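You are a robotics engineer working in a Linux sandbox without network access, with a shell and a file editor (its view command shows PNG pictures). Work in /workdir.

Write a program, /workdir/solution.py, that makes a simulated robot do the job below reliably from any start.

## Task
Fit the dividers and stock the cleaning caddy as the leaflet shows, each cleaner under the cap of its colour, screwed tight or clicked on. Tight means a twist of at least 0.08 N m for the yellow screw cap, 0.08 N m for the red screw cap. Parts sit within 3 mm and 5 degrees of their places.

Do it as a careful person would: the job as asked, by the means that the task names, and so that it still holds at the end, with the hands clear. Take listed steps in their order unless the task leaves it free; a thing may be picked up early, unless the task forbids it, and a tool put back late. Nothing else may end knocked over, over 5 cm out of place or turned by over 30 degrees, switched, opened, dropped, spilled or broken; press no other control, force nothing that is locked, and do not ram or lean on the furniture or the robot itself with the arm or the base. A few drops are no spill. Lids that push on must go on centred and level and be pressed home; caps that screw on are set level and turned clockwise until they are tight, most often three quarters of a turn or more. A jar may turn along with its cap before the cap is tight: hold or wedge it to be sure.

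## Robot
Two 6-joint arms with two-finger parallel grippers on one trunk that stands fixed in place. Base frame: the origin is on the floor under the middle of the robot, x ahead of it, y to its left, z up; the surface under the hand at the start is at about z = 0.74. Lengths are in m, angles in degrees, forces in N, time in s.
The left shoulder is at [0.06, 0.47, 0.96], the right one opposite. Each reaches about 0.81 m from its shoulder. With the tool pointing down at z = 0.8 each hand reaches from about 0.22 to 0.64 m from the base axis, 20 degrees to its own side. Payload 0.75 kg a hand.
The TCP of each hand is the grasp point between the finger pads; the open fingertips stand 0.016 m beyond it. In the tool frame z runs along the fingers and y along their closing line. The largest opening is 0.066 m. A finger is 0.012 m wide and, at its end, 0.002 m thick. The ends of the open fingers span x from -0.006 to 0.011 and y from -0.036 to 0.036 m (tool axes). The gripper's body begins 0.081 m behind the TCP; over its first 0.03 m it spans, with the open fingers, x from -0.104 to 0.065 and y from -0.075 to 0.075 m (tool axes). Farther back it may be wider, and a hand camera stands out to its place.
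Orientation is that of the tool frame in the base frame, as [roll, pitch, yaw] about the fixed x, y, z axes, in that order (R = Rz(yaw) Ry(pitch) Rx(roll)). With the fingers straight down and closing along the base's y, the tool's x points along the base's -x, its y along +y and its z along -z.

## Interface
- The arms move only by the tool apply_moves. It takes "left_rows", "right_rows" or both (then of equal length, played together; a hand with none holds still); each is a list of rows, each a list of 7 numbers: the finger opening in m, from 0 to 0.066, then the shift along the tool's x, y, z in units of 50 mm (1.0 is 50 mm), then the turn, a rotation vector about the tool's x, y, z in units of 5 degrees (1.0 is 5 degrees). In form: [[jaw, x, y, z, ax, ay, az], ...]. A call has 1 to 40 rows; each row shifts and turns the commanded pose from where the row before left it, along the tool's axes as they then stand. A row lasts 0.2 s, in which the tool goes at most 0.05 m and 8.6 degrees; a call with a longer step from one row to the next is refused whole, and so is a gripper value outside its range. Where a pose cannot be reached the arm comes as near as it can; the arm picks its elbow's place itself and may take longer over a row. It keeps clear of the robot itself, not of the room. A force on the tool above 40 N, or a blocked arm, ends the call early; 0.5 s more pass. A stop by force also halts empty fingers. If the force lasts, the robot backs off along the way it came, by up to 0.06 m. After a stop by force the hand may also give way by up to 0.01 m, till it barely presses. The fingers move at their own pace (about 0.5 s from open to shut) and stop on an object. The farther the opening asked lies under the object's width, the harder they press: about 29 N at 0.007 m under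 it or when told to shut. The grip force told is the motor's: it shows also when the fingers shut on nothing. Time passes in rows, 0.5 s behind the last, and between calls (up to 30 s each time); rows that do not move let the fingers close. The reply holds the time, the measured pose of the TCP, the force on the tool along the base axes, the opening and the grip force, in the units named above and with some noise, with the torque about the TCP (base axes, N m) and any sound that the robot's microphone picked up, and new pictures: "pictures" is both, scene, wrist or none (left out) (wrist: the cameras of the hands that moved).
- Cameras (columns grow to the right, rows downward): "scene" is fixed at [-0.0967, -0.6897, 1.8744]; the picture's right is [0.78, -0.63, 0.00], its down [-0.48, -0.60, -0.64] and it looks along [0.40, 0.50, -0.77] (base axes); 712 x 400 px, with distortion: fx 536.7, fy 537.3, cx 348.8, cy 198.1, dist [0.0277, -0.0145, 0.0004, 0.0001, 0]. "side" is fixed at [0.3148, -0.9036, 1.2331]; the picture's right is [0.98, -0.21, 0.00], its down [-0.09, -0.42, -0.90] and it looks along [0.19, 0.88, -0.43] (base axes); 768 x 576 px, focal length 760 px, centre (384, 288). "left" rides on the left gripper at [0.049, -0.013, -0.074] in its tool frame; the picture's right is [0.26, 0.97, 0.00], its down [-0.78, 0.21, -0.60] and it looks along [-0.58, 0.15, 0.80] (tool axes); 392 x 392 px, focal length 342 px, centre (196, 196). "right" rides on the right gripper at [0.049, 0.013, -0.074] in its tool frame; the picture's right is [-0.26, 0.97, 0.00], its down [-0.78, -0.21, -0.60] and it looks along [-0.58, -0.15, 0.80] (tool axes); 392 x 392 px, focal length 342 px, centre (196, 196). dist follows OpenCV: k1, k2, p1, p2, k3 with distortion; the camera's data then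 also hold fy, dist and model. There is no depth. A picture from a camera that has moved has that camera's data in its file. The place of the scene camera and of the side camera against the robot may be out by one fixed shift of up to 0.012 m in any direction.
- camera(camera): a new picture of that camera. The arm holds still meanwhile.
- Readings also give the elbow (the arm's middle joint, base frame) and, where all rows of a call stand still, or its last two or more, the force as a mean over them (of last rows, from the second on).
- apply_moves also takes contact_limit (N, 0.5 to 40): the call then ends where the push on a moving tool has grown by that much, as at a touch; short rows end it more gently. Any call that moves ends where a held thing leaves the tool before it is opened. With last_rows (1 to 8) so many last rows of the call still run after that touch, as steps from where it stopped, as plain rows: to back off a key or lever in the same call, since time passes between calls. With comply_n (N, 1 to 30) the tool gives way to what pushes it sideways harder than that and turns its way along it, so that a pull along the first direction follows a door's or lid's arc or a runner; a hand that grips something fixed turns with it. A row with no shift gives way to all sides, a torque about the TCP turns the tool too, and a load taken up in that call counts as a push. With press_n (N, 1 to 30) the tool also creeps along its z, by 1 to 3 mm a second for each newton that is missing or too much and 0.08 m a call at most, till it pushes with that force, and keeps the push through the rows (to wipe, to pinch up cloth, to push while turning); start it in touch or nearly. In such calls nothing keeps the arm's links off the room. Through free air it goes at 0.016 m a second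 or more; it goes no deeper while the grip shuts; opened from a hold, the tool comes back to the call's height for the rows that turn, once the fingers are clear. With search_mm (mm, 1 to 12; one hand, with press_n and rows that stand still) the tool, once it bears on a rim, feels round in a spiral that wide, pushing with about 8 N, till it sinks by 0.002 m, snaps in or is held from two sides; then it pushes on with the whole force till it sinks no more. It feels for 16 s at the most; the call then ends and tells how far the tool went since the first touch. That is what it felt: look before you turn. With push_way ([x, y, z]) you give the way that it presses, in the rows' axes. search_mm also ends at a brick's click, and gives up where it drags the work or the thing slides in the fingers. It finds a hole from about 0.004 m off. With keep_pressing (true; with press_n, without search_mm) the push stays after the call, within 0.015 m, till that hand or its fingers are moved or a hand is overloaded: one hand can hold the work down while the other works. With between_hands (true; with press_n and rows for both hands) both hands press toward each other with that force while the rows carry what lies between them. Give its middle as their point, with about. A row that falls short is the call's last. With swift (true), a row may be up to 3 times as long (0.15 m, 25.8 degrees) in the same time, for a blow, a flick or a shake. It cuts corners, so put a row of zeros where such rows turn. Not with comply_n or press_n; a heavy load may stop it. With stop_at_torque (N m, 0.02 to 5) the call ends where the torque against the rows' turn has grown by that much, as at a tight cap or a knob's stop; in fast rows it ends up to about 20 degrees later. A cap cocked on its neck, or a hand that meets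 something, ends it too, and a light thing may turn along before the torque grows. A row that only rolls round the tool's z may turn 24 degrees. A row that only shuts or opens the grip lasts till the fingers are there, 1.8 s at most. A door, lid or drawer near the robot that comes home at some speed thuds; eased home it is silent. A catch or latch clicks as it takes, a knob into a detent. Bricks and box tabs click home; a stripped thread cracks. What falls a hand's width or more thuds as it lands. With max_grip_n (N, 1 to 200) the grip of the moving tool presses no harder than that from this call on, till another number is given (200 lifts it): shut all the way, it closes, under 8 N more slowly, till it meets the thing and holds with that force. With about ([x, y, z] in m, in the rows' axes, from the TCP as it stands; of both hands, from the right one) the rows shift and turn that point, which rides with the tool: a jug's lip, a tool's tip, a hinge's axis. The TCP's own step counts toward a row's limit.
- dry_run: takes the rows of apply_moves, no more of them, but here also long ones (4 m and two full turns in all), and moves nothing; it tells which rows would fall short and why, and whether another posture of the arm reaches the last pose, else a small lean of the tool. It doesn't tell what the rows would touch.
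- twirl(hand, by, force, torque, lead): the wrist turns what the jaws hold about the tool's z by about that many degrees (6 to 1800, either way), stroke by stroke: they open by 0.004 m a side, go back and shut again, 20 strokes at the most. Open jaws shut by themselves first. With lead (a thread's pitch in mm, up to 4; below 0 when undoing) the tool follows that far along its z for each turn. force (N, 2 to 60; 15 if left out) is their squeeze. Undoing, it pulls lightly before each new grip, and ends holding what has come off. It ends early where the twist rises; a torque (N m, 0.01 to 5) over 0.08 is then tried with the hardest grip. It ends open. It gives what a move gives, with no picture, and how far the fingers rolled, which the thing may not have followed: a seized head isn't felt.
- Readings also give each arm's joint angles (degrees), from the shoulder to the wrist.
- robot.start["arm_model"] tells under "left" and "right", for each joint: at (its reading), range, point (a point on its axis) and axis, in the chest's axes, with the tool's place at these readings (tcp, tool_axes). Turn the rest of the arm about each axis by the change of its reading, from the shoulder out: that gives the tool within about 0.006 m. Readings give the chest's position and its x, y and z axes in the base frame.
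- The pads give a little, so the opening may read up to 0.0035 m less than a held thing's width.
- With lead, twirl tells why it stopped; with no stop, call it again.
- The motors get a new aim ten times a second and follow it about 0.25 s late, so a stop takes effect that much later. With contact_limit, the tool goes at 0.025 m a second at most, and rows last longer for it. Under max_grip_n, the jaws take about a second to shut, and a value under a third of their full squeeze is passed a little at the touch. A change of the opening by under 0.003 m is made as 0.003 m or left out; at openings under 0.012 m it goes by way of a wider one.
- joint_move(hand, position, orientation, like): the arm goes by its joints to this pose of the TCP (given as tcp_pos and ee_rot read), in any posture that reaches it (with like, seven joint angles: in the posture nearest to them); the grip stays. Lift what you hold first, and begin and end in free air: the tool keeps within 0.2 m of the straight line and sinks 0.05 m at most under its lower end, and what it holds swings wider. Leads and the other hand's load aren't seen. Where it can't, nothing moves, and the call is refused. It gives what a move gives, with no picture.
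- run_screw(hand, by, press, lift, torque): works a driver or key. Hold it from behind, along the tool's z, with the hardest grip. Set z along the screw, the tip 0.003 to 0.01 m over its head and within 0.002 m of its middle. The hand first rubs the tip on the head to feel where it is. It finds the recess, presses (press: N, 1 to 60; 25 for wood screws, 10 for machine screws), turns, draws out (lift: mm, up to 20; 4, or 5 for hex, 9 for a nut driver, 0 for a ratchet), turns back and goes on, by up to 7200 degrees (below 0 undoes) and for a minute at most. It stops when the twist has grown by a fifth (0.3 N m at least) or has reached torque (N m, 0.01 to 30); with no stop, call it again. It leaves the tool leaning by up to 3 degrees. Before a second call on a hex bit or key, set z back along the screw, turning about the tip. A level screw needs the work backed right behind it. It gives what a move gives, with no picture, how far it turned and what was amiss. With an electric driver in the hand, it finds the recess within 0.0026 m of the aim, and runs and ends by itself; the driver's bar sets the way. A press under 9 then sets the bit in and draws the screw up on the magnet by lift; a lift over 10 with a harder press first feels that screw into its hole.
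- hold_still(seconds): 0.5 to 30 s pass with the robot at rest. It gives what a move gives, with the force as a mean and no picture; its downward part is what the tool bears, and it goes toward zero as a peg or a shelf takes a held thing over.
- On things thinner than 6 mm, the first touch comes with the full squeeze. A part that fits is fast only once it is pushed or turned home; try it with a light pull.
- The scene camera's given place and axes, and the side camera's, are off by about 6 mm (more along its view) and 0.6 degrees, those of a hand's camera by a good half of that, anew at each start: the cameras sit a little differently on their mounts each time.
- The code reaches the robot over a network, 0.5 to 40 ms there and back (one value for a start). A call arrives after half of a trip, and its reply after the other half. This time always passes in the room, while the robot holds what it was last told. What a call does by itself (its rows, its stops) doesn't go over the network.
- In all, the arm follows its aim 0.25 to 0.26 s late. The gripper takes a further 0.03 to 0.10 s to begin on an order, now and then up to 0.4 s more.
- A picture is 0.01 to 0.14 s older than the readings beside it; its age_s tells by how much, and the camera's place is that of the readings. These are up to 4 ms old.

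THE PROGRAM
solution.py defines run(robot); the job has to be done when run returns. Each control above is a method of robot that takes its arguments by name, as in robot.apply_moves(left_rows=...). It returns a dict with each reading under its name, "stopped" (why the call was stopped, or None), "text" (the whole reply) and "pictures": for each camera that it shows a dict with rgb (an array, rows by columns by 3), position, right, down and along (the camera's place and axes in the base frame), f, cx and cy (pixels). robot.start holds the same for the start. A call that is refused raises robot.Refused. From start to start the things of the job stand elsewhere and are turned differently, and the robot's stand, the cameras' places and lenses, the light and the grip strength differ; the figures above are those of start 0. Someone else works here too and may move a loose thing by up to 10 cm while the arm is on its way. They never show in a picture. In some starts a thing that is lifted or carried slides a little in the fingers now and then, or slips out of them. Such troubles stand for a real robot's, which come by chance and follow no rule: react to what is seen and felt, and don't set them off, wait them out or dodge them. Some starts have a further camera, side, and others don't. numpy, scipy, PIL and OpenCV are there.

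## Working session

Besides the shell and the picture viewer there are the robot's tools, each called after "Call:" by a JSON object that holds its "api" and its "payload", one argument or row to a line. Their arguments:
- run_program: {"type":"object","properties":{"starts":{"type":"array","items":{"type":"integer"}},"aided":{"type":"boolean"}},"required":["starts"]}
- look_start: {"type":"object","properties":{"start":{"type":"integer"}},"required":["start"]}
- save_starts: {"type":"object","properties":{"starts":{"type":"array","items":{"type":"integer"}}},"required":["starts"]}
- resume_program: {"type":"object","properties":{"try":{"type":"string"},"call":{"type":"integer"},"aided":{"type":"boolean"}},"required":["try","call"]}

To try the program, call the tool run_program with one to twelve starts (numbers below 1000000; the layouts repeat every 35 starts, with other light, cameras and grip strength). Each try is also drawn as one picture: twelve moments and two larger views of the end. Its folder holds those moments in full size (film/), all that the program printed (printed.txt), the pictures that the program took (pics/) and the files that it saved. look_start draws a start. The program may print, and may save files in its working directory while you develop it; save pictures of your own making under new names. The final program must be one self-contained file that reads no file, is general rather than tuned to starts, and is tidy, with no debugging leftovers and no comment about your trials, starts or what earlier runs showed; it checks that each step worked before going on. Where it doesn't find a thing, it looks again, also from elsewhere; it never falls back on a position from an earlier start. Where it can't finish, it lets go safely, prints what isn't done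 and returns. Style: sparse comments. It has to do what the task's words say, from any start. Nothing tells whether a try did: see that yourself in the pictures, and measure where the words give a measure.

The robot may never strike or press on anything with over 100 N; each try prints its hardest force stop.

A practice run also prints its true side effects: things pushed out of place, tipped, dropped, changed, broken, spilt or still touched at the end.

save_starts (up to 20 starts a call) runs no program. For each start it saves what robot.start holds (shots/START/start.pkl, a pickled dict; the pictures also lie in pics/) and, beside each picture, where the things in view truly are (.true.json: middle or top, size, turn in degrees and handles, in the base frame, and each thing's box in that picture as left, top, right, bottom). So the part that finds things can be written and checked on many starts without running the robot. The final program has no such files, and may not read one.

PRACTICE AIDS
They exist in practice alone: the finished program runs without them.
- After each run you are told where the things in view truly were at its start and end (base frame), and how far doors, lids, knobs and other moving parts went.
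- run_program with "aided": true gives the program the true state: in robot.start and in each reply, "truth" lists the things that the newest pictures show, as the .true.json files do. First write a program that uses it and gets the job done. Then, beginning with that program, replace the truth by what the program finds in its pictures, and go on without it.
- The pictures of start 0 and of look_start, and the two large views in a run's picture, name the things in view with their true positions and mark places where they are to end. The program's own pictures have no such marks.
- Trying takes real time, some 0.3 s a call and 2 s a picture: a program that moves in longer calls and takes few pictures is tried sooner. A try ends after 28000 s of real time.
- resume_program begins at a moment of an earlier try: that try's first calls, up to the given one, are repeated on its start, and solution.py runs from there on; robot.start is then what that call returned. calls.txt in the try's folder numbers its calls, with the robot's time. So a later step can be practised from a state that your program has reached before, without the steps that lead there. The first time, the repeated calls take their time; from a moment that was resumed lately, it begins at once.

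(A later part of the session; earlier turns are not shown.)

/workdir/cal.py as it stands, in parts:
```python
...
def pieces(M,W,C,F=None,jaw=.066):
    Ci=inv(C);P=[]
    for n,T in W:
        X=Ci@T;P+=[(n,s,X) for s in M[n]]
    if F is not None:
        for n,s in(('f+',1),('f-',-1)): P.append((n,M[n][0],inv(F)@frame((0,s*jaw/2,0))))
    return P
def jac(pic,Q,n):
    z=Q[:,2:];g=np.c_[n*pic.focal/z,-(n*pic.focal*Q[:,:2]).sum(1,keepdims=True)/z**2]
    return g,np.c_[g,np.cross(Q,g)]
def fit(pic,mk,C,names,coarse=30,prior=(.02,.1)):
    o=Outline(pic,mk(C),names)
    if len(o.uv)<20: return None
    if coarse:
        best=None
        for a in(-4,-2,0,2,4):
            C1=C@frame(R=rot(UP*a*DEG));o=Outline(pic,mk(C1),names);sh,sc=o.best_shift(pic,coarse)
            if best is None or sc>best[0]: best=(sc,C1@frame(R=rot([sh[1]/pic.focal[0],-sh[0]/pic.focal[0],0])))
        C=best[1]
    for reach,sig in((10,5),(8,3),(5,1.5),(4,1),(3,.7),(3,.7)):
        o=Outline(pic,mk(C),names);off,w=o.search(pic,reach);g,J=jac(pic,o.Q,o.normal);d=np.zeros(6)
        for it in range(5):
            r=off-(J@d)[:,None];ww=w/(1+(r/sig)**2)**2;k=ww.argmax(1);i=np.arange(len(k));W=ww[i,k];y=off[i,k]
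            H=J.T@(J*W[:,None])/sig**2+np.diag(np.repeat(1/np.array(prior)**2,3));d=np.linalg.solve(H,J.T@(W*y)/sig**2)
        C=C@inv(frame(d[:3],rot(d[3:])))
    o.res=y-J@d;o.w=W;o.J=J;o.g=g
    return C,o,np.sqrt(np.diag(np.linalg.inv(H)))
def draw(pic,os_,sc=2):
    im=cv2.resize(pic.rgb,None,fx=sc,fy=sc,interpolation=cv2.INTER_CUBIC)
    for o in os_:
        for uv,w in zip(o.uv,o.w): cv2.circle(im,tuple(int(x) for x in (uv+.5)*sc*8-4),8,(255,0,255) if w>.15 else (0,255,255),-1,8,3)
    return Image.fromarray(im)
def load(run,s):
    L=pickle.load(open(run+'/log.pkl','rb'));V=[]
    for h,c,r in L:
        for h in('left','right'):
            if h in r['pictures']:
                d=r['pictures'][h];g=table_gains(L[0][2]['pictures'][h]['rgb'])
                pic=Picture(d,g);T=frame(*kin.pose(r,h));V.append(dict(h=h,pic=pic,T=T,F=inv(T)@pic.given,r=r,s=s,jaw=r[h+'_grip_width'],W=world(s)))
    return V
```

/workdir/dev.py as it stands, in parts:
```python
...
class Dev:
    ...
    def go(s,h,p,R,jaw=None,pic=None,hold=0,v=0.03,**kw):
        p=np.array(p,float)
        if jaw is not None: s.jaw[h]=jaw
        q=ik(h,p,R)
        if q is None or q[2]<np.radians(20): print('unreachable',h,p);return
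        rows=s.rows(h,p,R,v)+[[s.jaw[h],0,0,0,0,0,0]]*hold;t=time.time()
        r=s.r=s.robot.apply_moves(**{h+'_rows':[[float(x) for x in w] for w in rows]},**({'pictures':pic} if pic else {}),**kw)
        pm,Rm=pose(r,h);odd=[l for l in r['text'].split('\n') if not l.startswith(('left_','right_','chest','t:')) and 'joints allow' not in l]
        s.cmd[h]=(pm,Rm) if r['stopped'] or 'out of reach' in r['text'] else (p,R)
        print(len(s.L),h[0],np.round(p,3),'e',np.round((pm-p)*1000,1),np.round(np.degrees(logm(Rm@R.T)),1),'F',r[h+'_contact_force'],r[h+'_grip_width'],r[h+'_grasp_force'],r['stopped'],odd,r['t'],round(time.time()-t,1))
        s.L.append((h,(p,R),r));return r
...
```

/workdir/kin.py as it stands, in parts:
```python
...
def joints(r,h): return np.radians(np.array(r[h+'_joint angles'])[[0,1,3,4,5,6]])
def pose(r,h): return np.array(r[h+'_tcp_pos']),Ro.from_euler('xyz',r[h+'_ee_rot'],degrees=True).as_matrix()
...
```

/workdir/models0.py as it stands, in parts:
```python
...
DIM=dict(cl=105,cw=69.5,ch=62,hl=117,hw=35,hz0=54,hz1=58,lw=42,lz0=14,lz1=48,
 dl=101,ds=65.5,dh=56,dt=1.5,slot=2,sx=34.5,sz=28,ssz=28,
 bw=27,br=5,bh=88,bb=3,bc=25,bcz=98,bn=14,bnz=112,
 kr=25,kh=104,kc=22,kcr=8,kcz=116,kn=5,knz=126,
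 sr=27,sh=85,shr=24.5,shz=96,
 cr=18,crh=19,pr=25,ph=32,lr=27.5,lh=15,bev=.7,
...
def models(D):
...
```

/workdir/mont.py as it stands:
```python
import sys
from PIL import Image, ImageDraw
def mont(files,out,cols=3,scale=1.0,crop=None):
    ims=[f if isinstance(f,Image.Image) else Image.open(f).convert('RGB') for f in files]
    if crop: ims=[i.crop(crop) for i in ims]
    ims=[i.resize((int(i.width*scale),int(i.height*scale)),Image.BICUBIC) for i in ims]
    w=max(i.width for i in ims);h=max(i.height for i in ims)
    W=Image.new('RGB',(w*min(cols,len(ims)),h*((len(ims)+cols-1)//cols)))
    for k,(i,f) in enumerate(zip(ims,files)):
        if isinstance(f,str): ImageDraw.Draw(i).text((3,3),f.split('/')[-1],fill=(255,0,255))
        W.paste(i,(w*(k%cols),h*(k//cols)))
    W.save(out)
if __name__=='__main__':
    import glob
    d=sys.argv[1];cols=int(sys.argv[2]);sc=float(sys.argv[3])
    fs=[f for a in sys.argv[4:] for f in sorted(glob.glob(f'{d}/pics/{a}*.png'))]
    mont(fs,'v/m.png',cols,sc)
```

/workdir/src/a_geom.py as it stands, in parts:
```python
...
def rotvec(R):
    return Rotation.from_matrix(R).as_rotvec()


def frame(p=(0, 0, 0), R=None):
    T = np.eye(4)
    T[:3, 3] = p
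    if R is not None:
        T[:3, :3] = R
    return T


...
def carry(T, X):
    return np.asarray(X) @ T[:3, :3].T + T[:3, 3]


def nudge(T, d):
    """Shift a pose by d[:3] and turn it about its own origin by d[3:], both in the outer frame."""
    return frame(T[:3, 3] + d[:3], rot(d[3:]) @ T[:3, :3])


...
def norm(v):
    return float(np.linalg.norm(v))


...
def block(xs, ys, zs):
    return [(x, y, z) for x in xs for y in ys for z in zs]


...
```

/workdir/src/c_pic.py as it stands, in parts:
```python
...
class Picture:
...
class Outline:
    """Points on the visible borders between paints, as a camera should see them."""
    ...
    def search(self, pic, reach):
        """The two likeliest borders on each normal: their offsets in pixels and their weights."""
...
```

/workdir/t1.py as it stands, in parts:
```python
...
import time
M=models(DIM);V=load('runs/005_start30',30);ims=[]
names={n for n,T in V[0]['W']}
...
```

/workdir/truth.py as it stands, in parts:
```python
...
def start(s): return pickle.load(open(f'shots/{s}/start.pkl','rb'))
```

View /workdir/v/m.png

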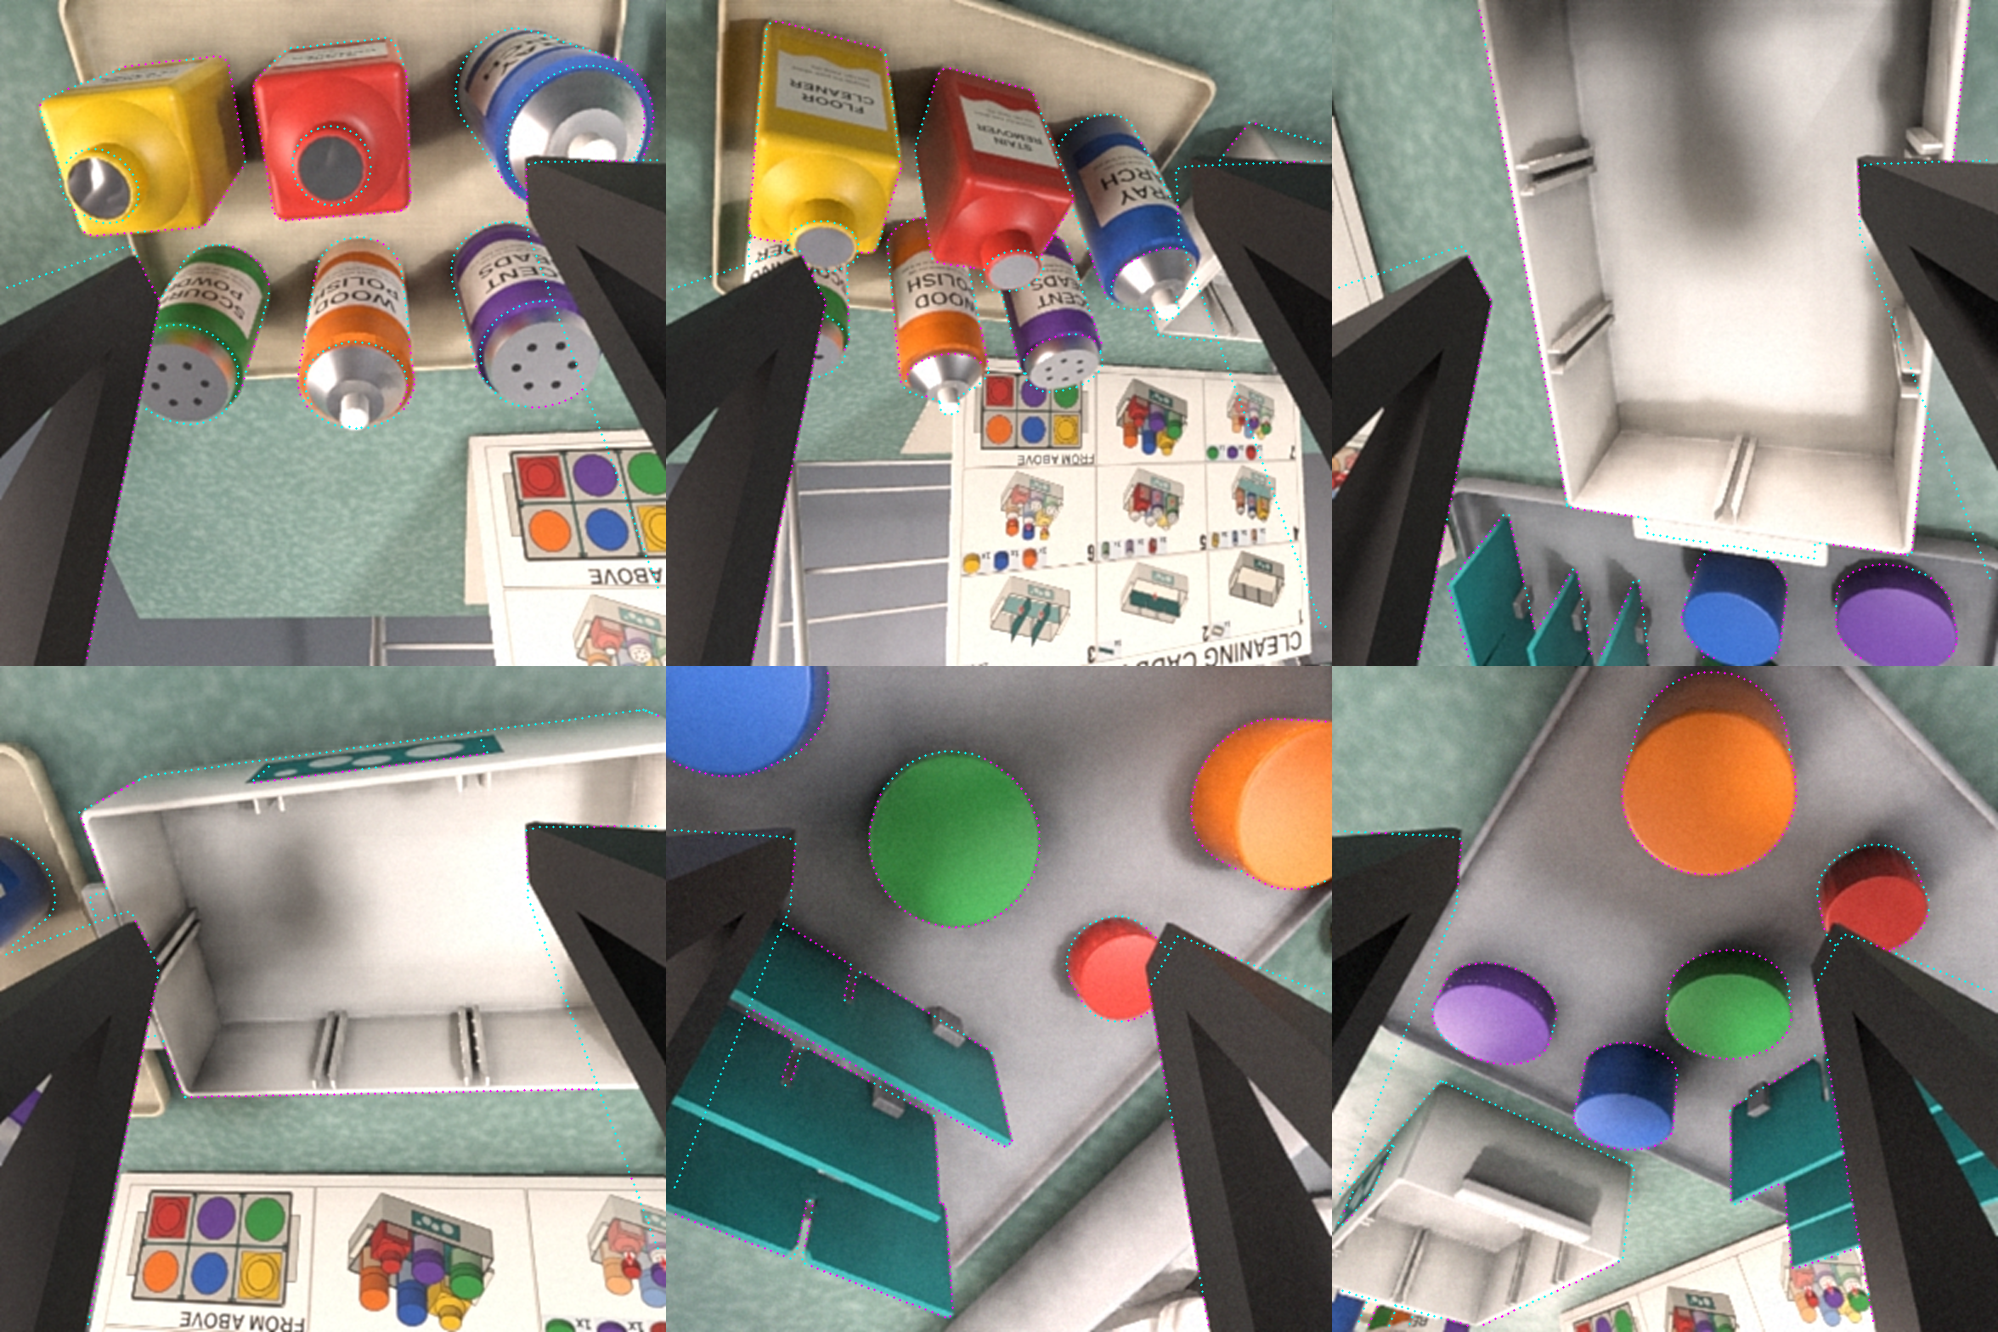

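```bash
cd /workdir; cat > t2.py <<'E'
from cal import *
from mont import mont
import json
D=dict(DIM,hz0=56,hz1=62,lw=45,lz0=16,lz1=46,bn=12.5,sh=86,gx0=-12,gx1=17,gt=18)
def ba(V,D,keys,mk,key,names,prior,rounds,wide):
    for it in range(rounds):
        M=models(D);Ms={k:models(dict(D,**{k:D[k]+.05})) for k in keys};n=len(keys)
        H=np.eye(n)/3**2;b=np.zeros(n);tot=[];sig=max(.6,wide*.6**it)
        for v in V:
            out=fit(v['pic'],lambda C:mk(M,v,C),v[key],names,v.get('coarse'+key,30),prior);v['coarse'+key]=0
            if out is None: continue
            v[key],o,sd=out;P=mk(M,v,v[key]);o=Outline(v['pic'],P,names);off,w=o.search(v['pic'],int(3+2*sig))
            ww=w/(1+(off/sig)**2)**2;k=ww.argmax(1);i=np.arange(len(k));W=ww[i,k];y=off[i,k];g,J=jac(v['pic'],o.Q,o.normal)
            A=np.zeros((len(y),n));a,bb,f=o.links[:,0].astype(int),o.links[:,1].astype(int),o.links[:,2:]
            for j,kk in enumerate(keys):
                P2=mk(Ms[kk],v,v[key])
                for s in np.unique(o.owner):
                    dv=(P2[s][1].verts-P[s][1].verts)@P[s][2][:3,:3].T/.05
                    if dv.any(): m=o.owner==s;A[m,j]=((dv[a[m]]*(1-f[m])+dv[bb[m]]*f[m])*g[m]).sum(1)
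            W2=W/.5**2/5;Hp=J.T@(J*W2[:,None])+np.diag(np.repeat(1/np.array(prior)**2,3));B=J.T@(A*W2[:,None])
            e0=np.zeros(6)
            if key=='F': Tm=inv(v['F'])@v['F0'];e0=-np.r_[Tm[:3,3],rotvec(Tm[:3,:3])]*np.repeat(1/np.array(prior)**2,3)*-1
            H+=A.T@(A*W2[:,None])-B.T@np.linalg.solve(Hp,B);b+=A.T@(W2*y)-B.T@np.linalg.solve(Hp,J.T@(W2*y)+e0)
            o.w=W;v['o'+key]=o;tot.append(((W>.15).mean(),np.sqrt((W*y*y).sum()/W.sum())))
        d=np.linalg.solve(H,b)
        for k,x in zip(keys,d): D[k]+=x
        print(it,np.mean(tot,0))
    print(' '.join('%s=%.2f(%.2f)'%(k,D[k],s) for k,s in zip(keys,np.sqrt(np.diag(np.linalg.inv(H))))))
if __name__=='__main__':
    V=[]
    for s in range(0,38,2):
        r=TR.start(s)
        for h in('left','right'):
            pic=Picture(r['pictures'][h],np.ones(3));F=inv(frame(*kin.pose(r,h)))@pic.given;V.append(dict(pic=pic,F=F,F0=F,h=h))
    for h in('left','right'):
        F0=[v['F0'] for v in V if v['h']==h];G=np.array([gap(F0[0],F) for F in F0])*np.repeat([1000,1/DEG],3);print(h,'given sd',G.std(0),'mean',np.mean([F[:3,3] for F in F0],0)*1000)
    ba(V,D,'fx0 fx1 ft gx0 gx1 gt'.split(),lambda M,v,F:pieces(M,[],F,F),'F',{'f+','f-'},(.003,.006),7,6)
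    for h in('left','right'):
        G=np.array([gap(v['F0'],v['F']) for v in V if v['h']==h])*np.repeat([1000,1/DEG],3);print(h,G.mean(0),G.std(0))
    mont([draw(v['pic'],[v['oF']]) for v in V[:2]],'v/m.png',2,1)
    json.dump(D,open('dims.json','w'))
E
time python3 t2.py
```

```text
left given sd [  0.18   0.16   0.18   0.05   0.05   0.06] mean [ 47.76 -14.37 -73.87]
right given sd [  0.19   0.12   0.15   0.05   0.05   0.08] mean [ 47.95  12.75 -74.78]
0 [  0.67   1.62]
1 [  0.67   0.75]
2 [  0.56   0.71]
3 [  0.11   0.94]
4 [  0.03   0.48]
5 [  0.03   0.37]
6 [  0.02   0.41]
fx0=-60.26(0.85) fx1=-42.68(0.62) ft=-4.05(0.22) gx0=-23.34(0.89) gx1=21.62(0.58) gt=-3.18(0.44)
left [ -2.10   0.05   4.42   0.68  -4.76  -1.61] [  2.93   2.36   6.99   2.69   2.74   2.39]
right [ -0.35  -1.98   4.08  -2.09  -7.10   1.13] [  3.11   3.20   7.79   1.61   1.65   1.39]
real	0m8.959s
user	0m8.493s
sys	0m0.478s
```

View /workdir/v/m.png

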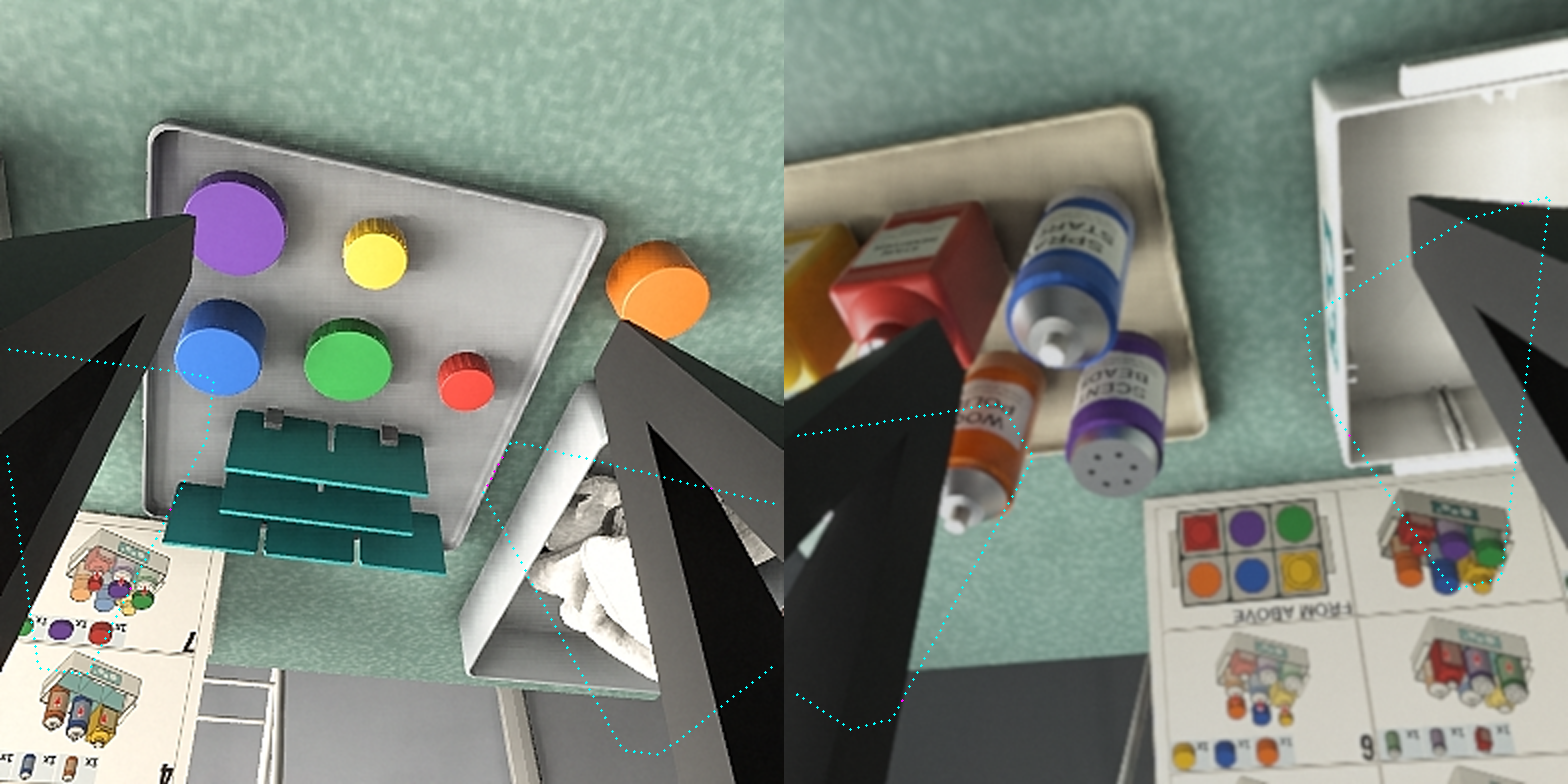

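```bash
cd /workdir; python3 - <<'E'
s=open('cal.py').read()
s=s.replace("def fit(pic,mk,C,names,coarse=30,prior=(.02,.1)):","def fit(pic,mk,C,names,coarse=30,prior=(.02,.1),C0=None):")
s=s.replace("g,J=jac(pic,o.Q,o.normal);d=np.zeros(6)","g,J=jac(pic,o.Q,o.normal);d=np.zeros(6);x=np.zeros(6) if C0 is None else gap(np.eye(4),inv(C)@C0)")
s=s.replace("d=np.linalg.solve(H,J.T@(W*y)/sig**2)","d=np.linalg.solve(H,J.T@(W*y)/sig**2-x*np.repeat(1/np.array(prior)**2,3))")
open('cal.py','w').write(s)
s=open('t2.py').read()
s=s.replace("3)*-1\n","3)\n").replace("30),prior);","30),prior,v.get(key+'0'));")
open('t2.py','w').write(s)
E
time python3 t2.py
```

```text
left given sd [  0.18   0.16   0.18   0.05   0.05   0.06] mean [ 47.76 -14.37 -73.87]
right given sd [  0.19   0.12   0.15   0.05   0.05   0.08] mean [ 47.95  12.75 -74.78]
0 [  0.70   2.18]
1 [  0.79   0.74]
2 [  0.79   0.39]
3 [  0.76   0.31]
4 [  0.72   0.24]
5 [  0.44   0.24]
6 [  0.47   0.22]
fx0=-2.07(0.52) fx1=8.82(0.48) ft=-1.35(0.11) gx0=-11.04(0.48) gx1=24.49(0.55) gt=14.78(0.92)
left [  0.01   2.25   2.72   0.16   0.06  -0.01] [  2.09   3.22   2.77   0.27   0.20   0.23]
right [ -0.55  -1.95   3.58  -0.16   0.02   0.08] [  1.67   1.62   2.46   0.14   0.14   0.17]
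real	0m9.626s
user	0m9.274s
sys	0m0.389s
```

View /workdir/v/m.png

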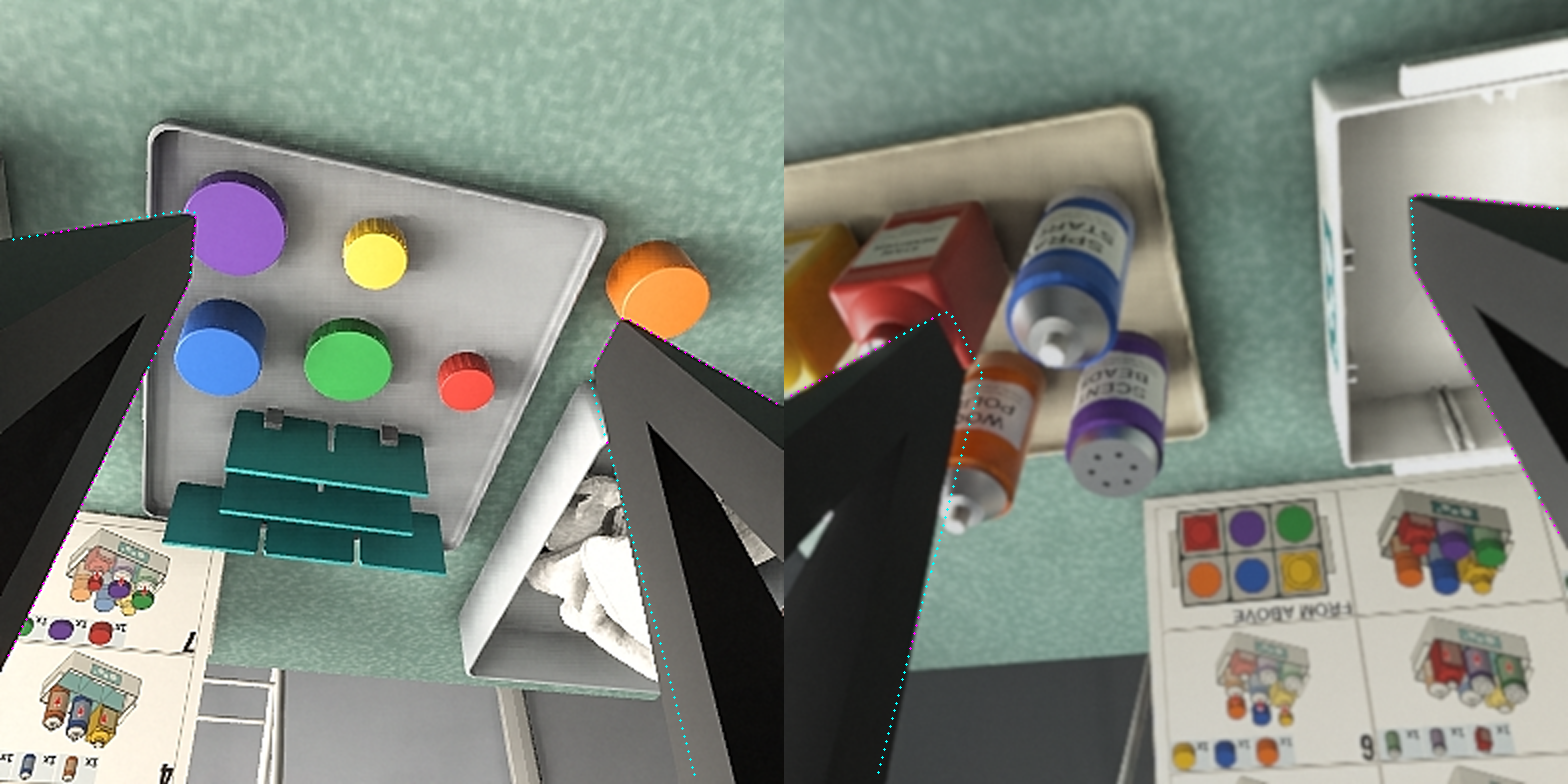

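```bash
cd /workdir; cat > t3.py <<'E'
from cal import *
from scipy.optimize import least_squares
from mont import mont
D=dict(DIM,fx0=-3,fx1=8.5,ft=1,gx0=-11.5,gx1=24,gt=17);M=models(D)
obs=[];keys={}
def add(r,h,s):
    pic=Picture(r['pictures'][h],np.ones(3));F0=inv(frame(*kin.pose(r,h)))@pic.given;jaw=r[h+'_grip_width']
    F,o,_=fit(pic,lambda F:pieces(M,[],F,F,jaw),F0,{'f+','f-'},20,(.003,.006),F0)
    P=pieces(M,[],F,F,jaw);o=Outline(pic,P,{'f+','f-'},2.0);off,w=o.search(pic,8);pts=o.uv+off[:,:1]*o.normal
    keys.setdefault((s,h),(len(keys),F0))
    lab=np.c_[o.owner,np.sort(o.links[:,:2],1)].astype(int)
    for l in np.unique(lab,axis=0):
        m=(lab==l).all(1)&(w[:,0]>.15)
        if m.sum()<10: continue
        p=pts[m][2:-2];vx,vy,x0,y0=cv2.fitLine(p.astype(np.float32),cv2.DIST_WELSCH,.7,.01,.01)[:,0];d=np.array([vx,vy]);c=np.array([x0,y0])
        r_=(p-c)@[vy,-vx];ok=abs(r_)<.6
        if ok.mean()<.7: continue
        t=(p[ok]-c)@d;obs.append((keys[(s,h)][0],jaw,l,pic.rays([c+d*t.min(),c+d*t.max()])))
for s in range(38):
    for h in('left','right'): add(TR.start(s),h,s)
for run,s,idx in(('003_start0',0,[38]),('004_start0',0,[2,11]),('004_start3',3,[2,11])):
    L=pickle.load(open(f'runs/{run}/log.pkl','rb'))
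    for i in idx: add(L[i][2],'right',s)
import collections;print(collections.Counter(tuple(int(x) for x in o[2]) for o in obs))
K='fx0 fx1 fi ft gx0 gx1 gi gt fz'.split();x0=np.array([D[k] for k in K],float);F0s=[v[1] for v in keys.values()]
def res(x,full=False):
    d=dict(zip(K,x));m=x[len(K):].reshape(-1,6);Fs=[inv(nudge(F,k*np.repeat([MM,DEG],3))) for F,k in zip(F0s,m)];out=[]
    for i,jaw,l,rays in obs:
        s=1-2*l[0];v=np.array(block((d['fx0'],d['fx1']),(s*d['fi'],s*d['ft']),(d['fz'],))+block((d['gx0'],d['gx1']),(s*d['gi'],s*d['gt']),(-45,)))*MM+[0,s*jaw/2,0]
        Q=carry(Fs[i],v[l[1:]]);n=np.cross(*Q);out.append(rays@n/norm(n)*341.6/.3)
    return np.r_[np.concatenate(out),(m/np.repeat([2,.25],3)).ravel(),(x[:len(K)]-x0)/10,(d['fz']-16)/.3]
from scipy.sparse import lil_matrix
n=len(K)+6*len(F0s);x=np.r_[x0,np.zeros(n-len(K))];S=lil_matrix((len(res(x)),n));S[:,:len(K)]=1
for j,o in enumerate(obs): S[2*j:2*j+2,len(K)+6*o[0]:len(K)+6*o[0]+6]=1
for j in range(n-len(K)): S[2*len(obs)+j,len(K)+j]=1
r=least_squares(res,x,jac_sparsity=S,loss='soft_l1',max_nfev=60,x_scale='jac');m=r.x[len(K):].reshape(-1,6)
print(dict(zip(K,r.x.round(2).tolist())),np.median(abs(r.fun[:2*len(obs)]))*.3,np.percentile(abs(r.fun[:2*len(obs)]),90)*.3)
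for k in(0,1): print(m[k::2].mean(0),m[k::2].std(0))
print(m[:2],m[60:62])
E
time python3 t3.py
```

```text
Counter({(1, 0, 4): 76, (1, 3, 7): 75, (0, 3, 7): 73, (0, 0, 4): 72, (1, 0, 2): 70, (0, 0, 2): 56})
{'fx0': -1.35, 'fx1': 8.28, 'fi': -0.05, 'ft': 2.63, 'gx0': -22.7, 'gx1': 20.48, 'gi': 5.79, 'gt': 28.06, 'fz': 14.78} 0.07370622773354356 0.24301766212948017
[  0.40   1.57  -0.38   0.02   0.03  -0.02] [  2.46   2.83   3.21   0.15   0.20   0.42]
[  0.16  -0.41   0.62  -0.02  -0.03  -0.06] [  2.45   2.06   2.86   0.17   0.14   0.45]
[[  4.38  -1.83  -4.63  -0.11   0.20   0.21]
 [ -0.72  -0.48   5.04  -0.27  -0.06   0.35]] [[  2.40   4.54  -3.93  -0.06   0.11  -0.20]
 [ -1.51  -0.33   1.78  -0.02   0.03   0.09]]
real	0m22.992s
user	0m22.516s
sys	0m0.394s
```

```bash
cd /workdir; cat > t4.py <<'E'
from t2 import *
D.update({'fx0': -1.35, 'fx1': 8.28, 'fi': 0, 'ft': 2.63, 'gx0': -22.7, 'gx1': 20.48, 'gi': 5.79, 'gt': 28.06, 'fz': 14.9})
M=models(D);V=load('runs/005_start30',30)+[v for v in load('runs/003_start0',0) if v['jaw']>.06]
for v in V:
    v['F0']=v['F'];v['F'],o,_=fit(v['pic'],lambda F:pieces(M,[],F,F),v['F'],{'f+','f-'},25,(.003,.005),v['F']);v['C']=v['pic'].given
for s in(30,0):
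  for h in('left','right'):
    G=np.array([gap(v['F0'],v['F']) for v in V if v['h']==h and v['s']==s]);print(s,h,np.median(G,0)*np.repeat([1000,1/DEG],3),G.std(0)*np.repeat([1000,1/DEG],3))
    for v in V:
        if v['h']==h and v['s']==s: v['F']=nudge(v['F0'],np.median(G,0))
for v in V:
    if v['s']==0 and v['h']=='right': v['skip']=1
V2=[v for v in V if 'skip' not in v]
names={n for n,T in V[0]['W']}
keys=[k for k in D if k[0] not in 'fg' and k not in('dt',)]
ba(V2,D,keys,lambda M,v,C:pieces(M,v['W'],C,v['F']),'C',names,(.02,.1),7,4)
mont([draw(V2[i]['pic'],[V2[i]['oC']]) for i in(3,6,11,14,22,27)],'v/m.png',3,.85)
json.dump(D,open('dims.json','w'))
pickle.dump([{k:v[k] for k in('h','T','F','F0','C','s')}|{'q':kin.joints(v['r'],v['h']),'force':v['r'][v['h']+'_contact_force'],'J':v['oC'].J,'w':v['oC'].w} for v in V2],open('calposes.pkl','wb'))
E
time python3 t4.py
```

```text
30 left [  2.41   4.41  -4.07  -0.08   0.14  -0.20] [  0.11   0.13   0.17   0.05   0.05   0.05]
30 right [ -1.07  -0.27   1.22  -0.00   0.08   0.03] [  0.23   0.20   0.15   0.06   0.09   0.04]
0 left [  4.27  -1.66  -4.44  -0.09   0.21   0.19] [  2.51   0.92   5.67   0.05   0.06   0.02]
0 right [ -0.56  -0.54   5.11  -0.31  -0.08   0.33] [  0.13   0.17   0.16   0.07   0.04   0.05]
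0 [  0.83   0.72]
1 [  0.83   0.41]
2 [  0.81   0.31]
3 [  0.77   0.25]
4 [  0.72   0.20]
5 [  0.72   0.20]
6 [  0.72   0.20]
cl=104.01(0.11) cw=68.80(0.08) ch=62.38(0.16) hl=116.32(0.18) hw=39.41(0.26) hz0=59.74(0.89) hz1=61.77(0.21) lw=44.07(0.23) lz0=15.51(0.37) lz1=48.38(0.36) dl=100.71(0.09) ds=65.30(0.06) dh=55.80(0.09) slot=2.31(0.06) sx=34.49(0.08) sz=26.76(0.44) ssz=28.54(0.31) bw=26.52(0.09) br=4.17(0.39) bh=87.36(0.84) bb=3.55(0.84) bc=25.04(0.52) bcz=101.10(0.89) bn=11.72(0.06) bnz=110.77(0.29) kr=24.60(0.06) kh=102.40(0.24) kc=21.19(0.08) kcr=10.85(1.05) kcz=115.44(0.98) kn=5.24(0.40) knz=124.78(0.58) sr=26.68(0.09) sh=85.08(0.27) shr=23.30(0.15) shz=95.02(0.29) cr=17.39(0.05) crh=18.91(0.34) pr=24.88(0.03) ph=31.76(0.30) lr=27.38(0.04) lh=14.86(0.31) bev=0.56(0.34)Traceback (most recent call last):
  File "/workdir/t4.py", line 19, in <module>
    pickle.dump([{k:v[k] for k in('h','T','F','F0','C','s')}|{'q':kin.joints(v['r'],v['h']),'force':v['r'][v['h']+'_contact_force'],'J':v['oC'].J,'w':v['oC'].w} for v in V2],open('calposes.pkl','wb'))
                                                                                                                                        ^^^^^^^^^
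AttributeError: 'Outline' object has no attribute 'J'

real	0m50.415s
user	0m51.809s
sys	0m0.777s
```

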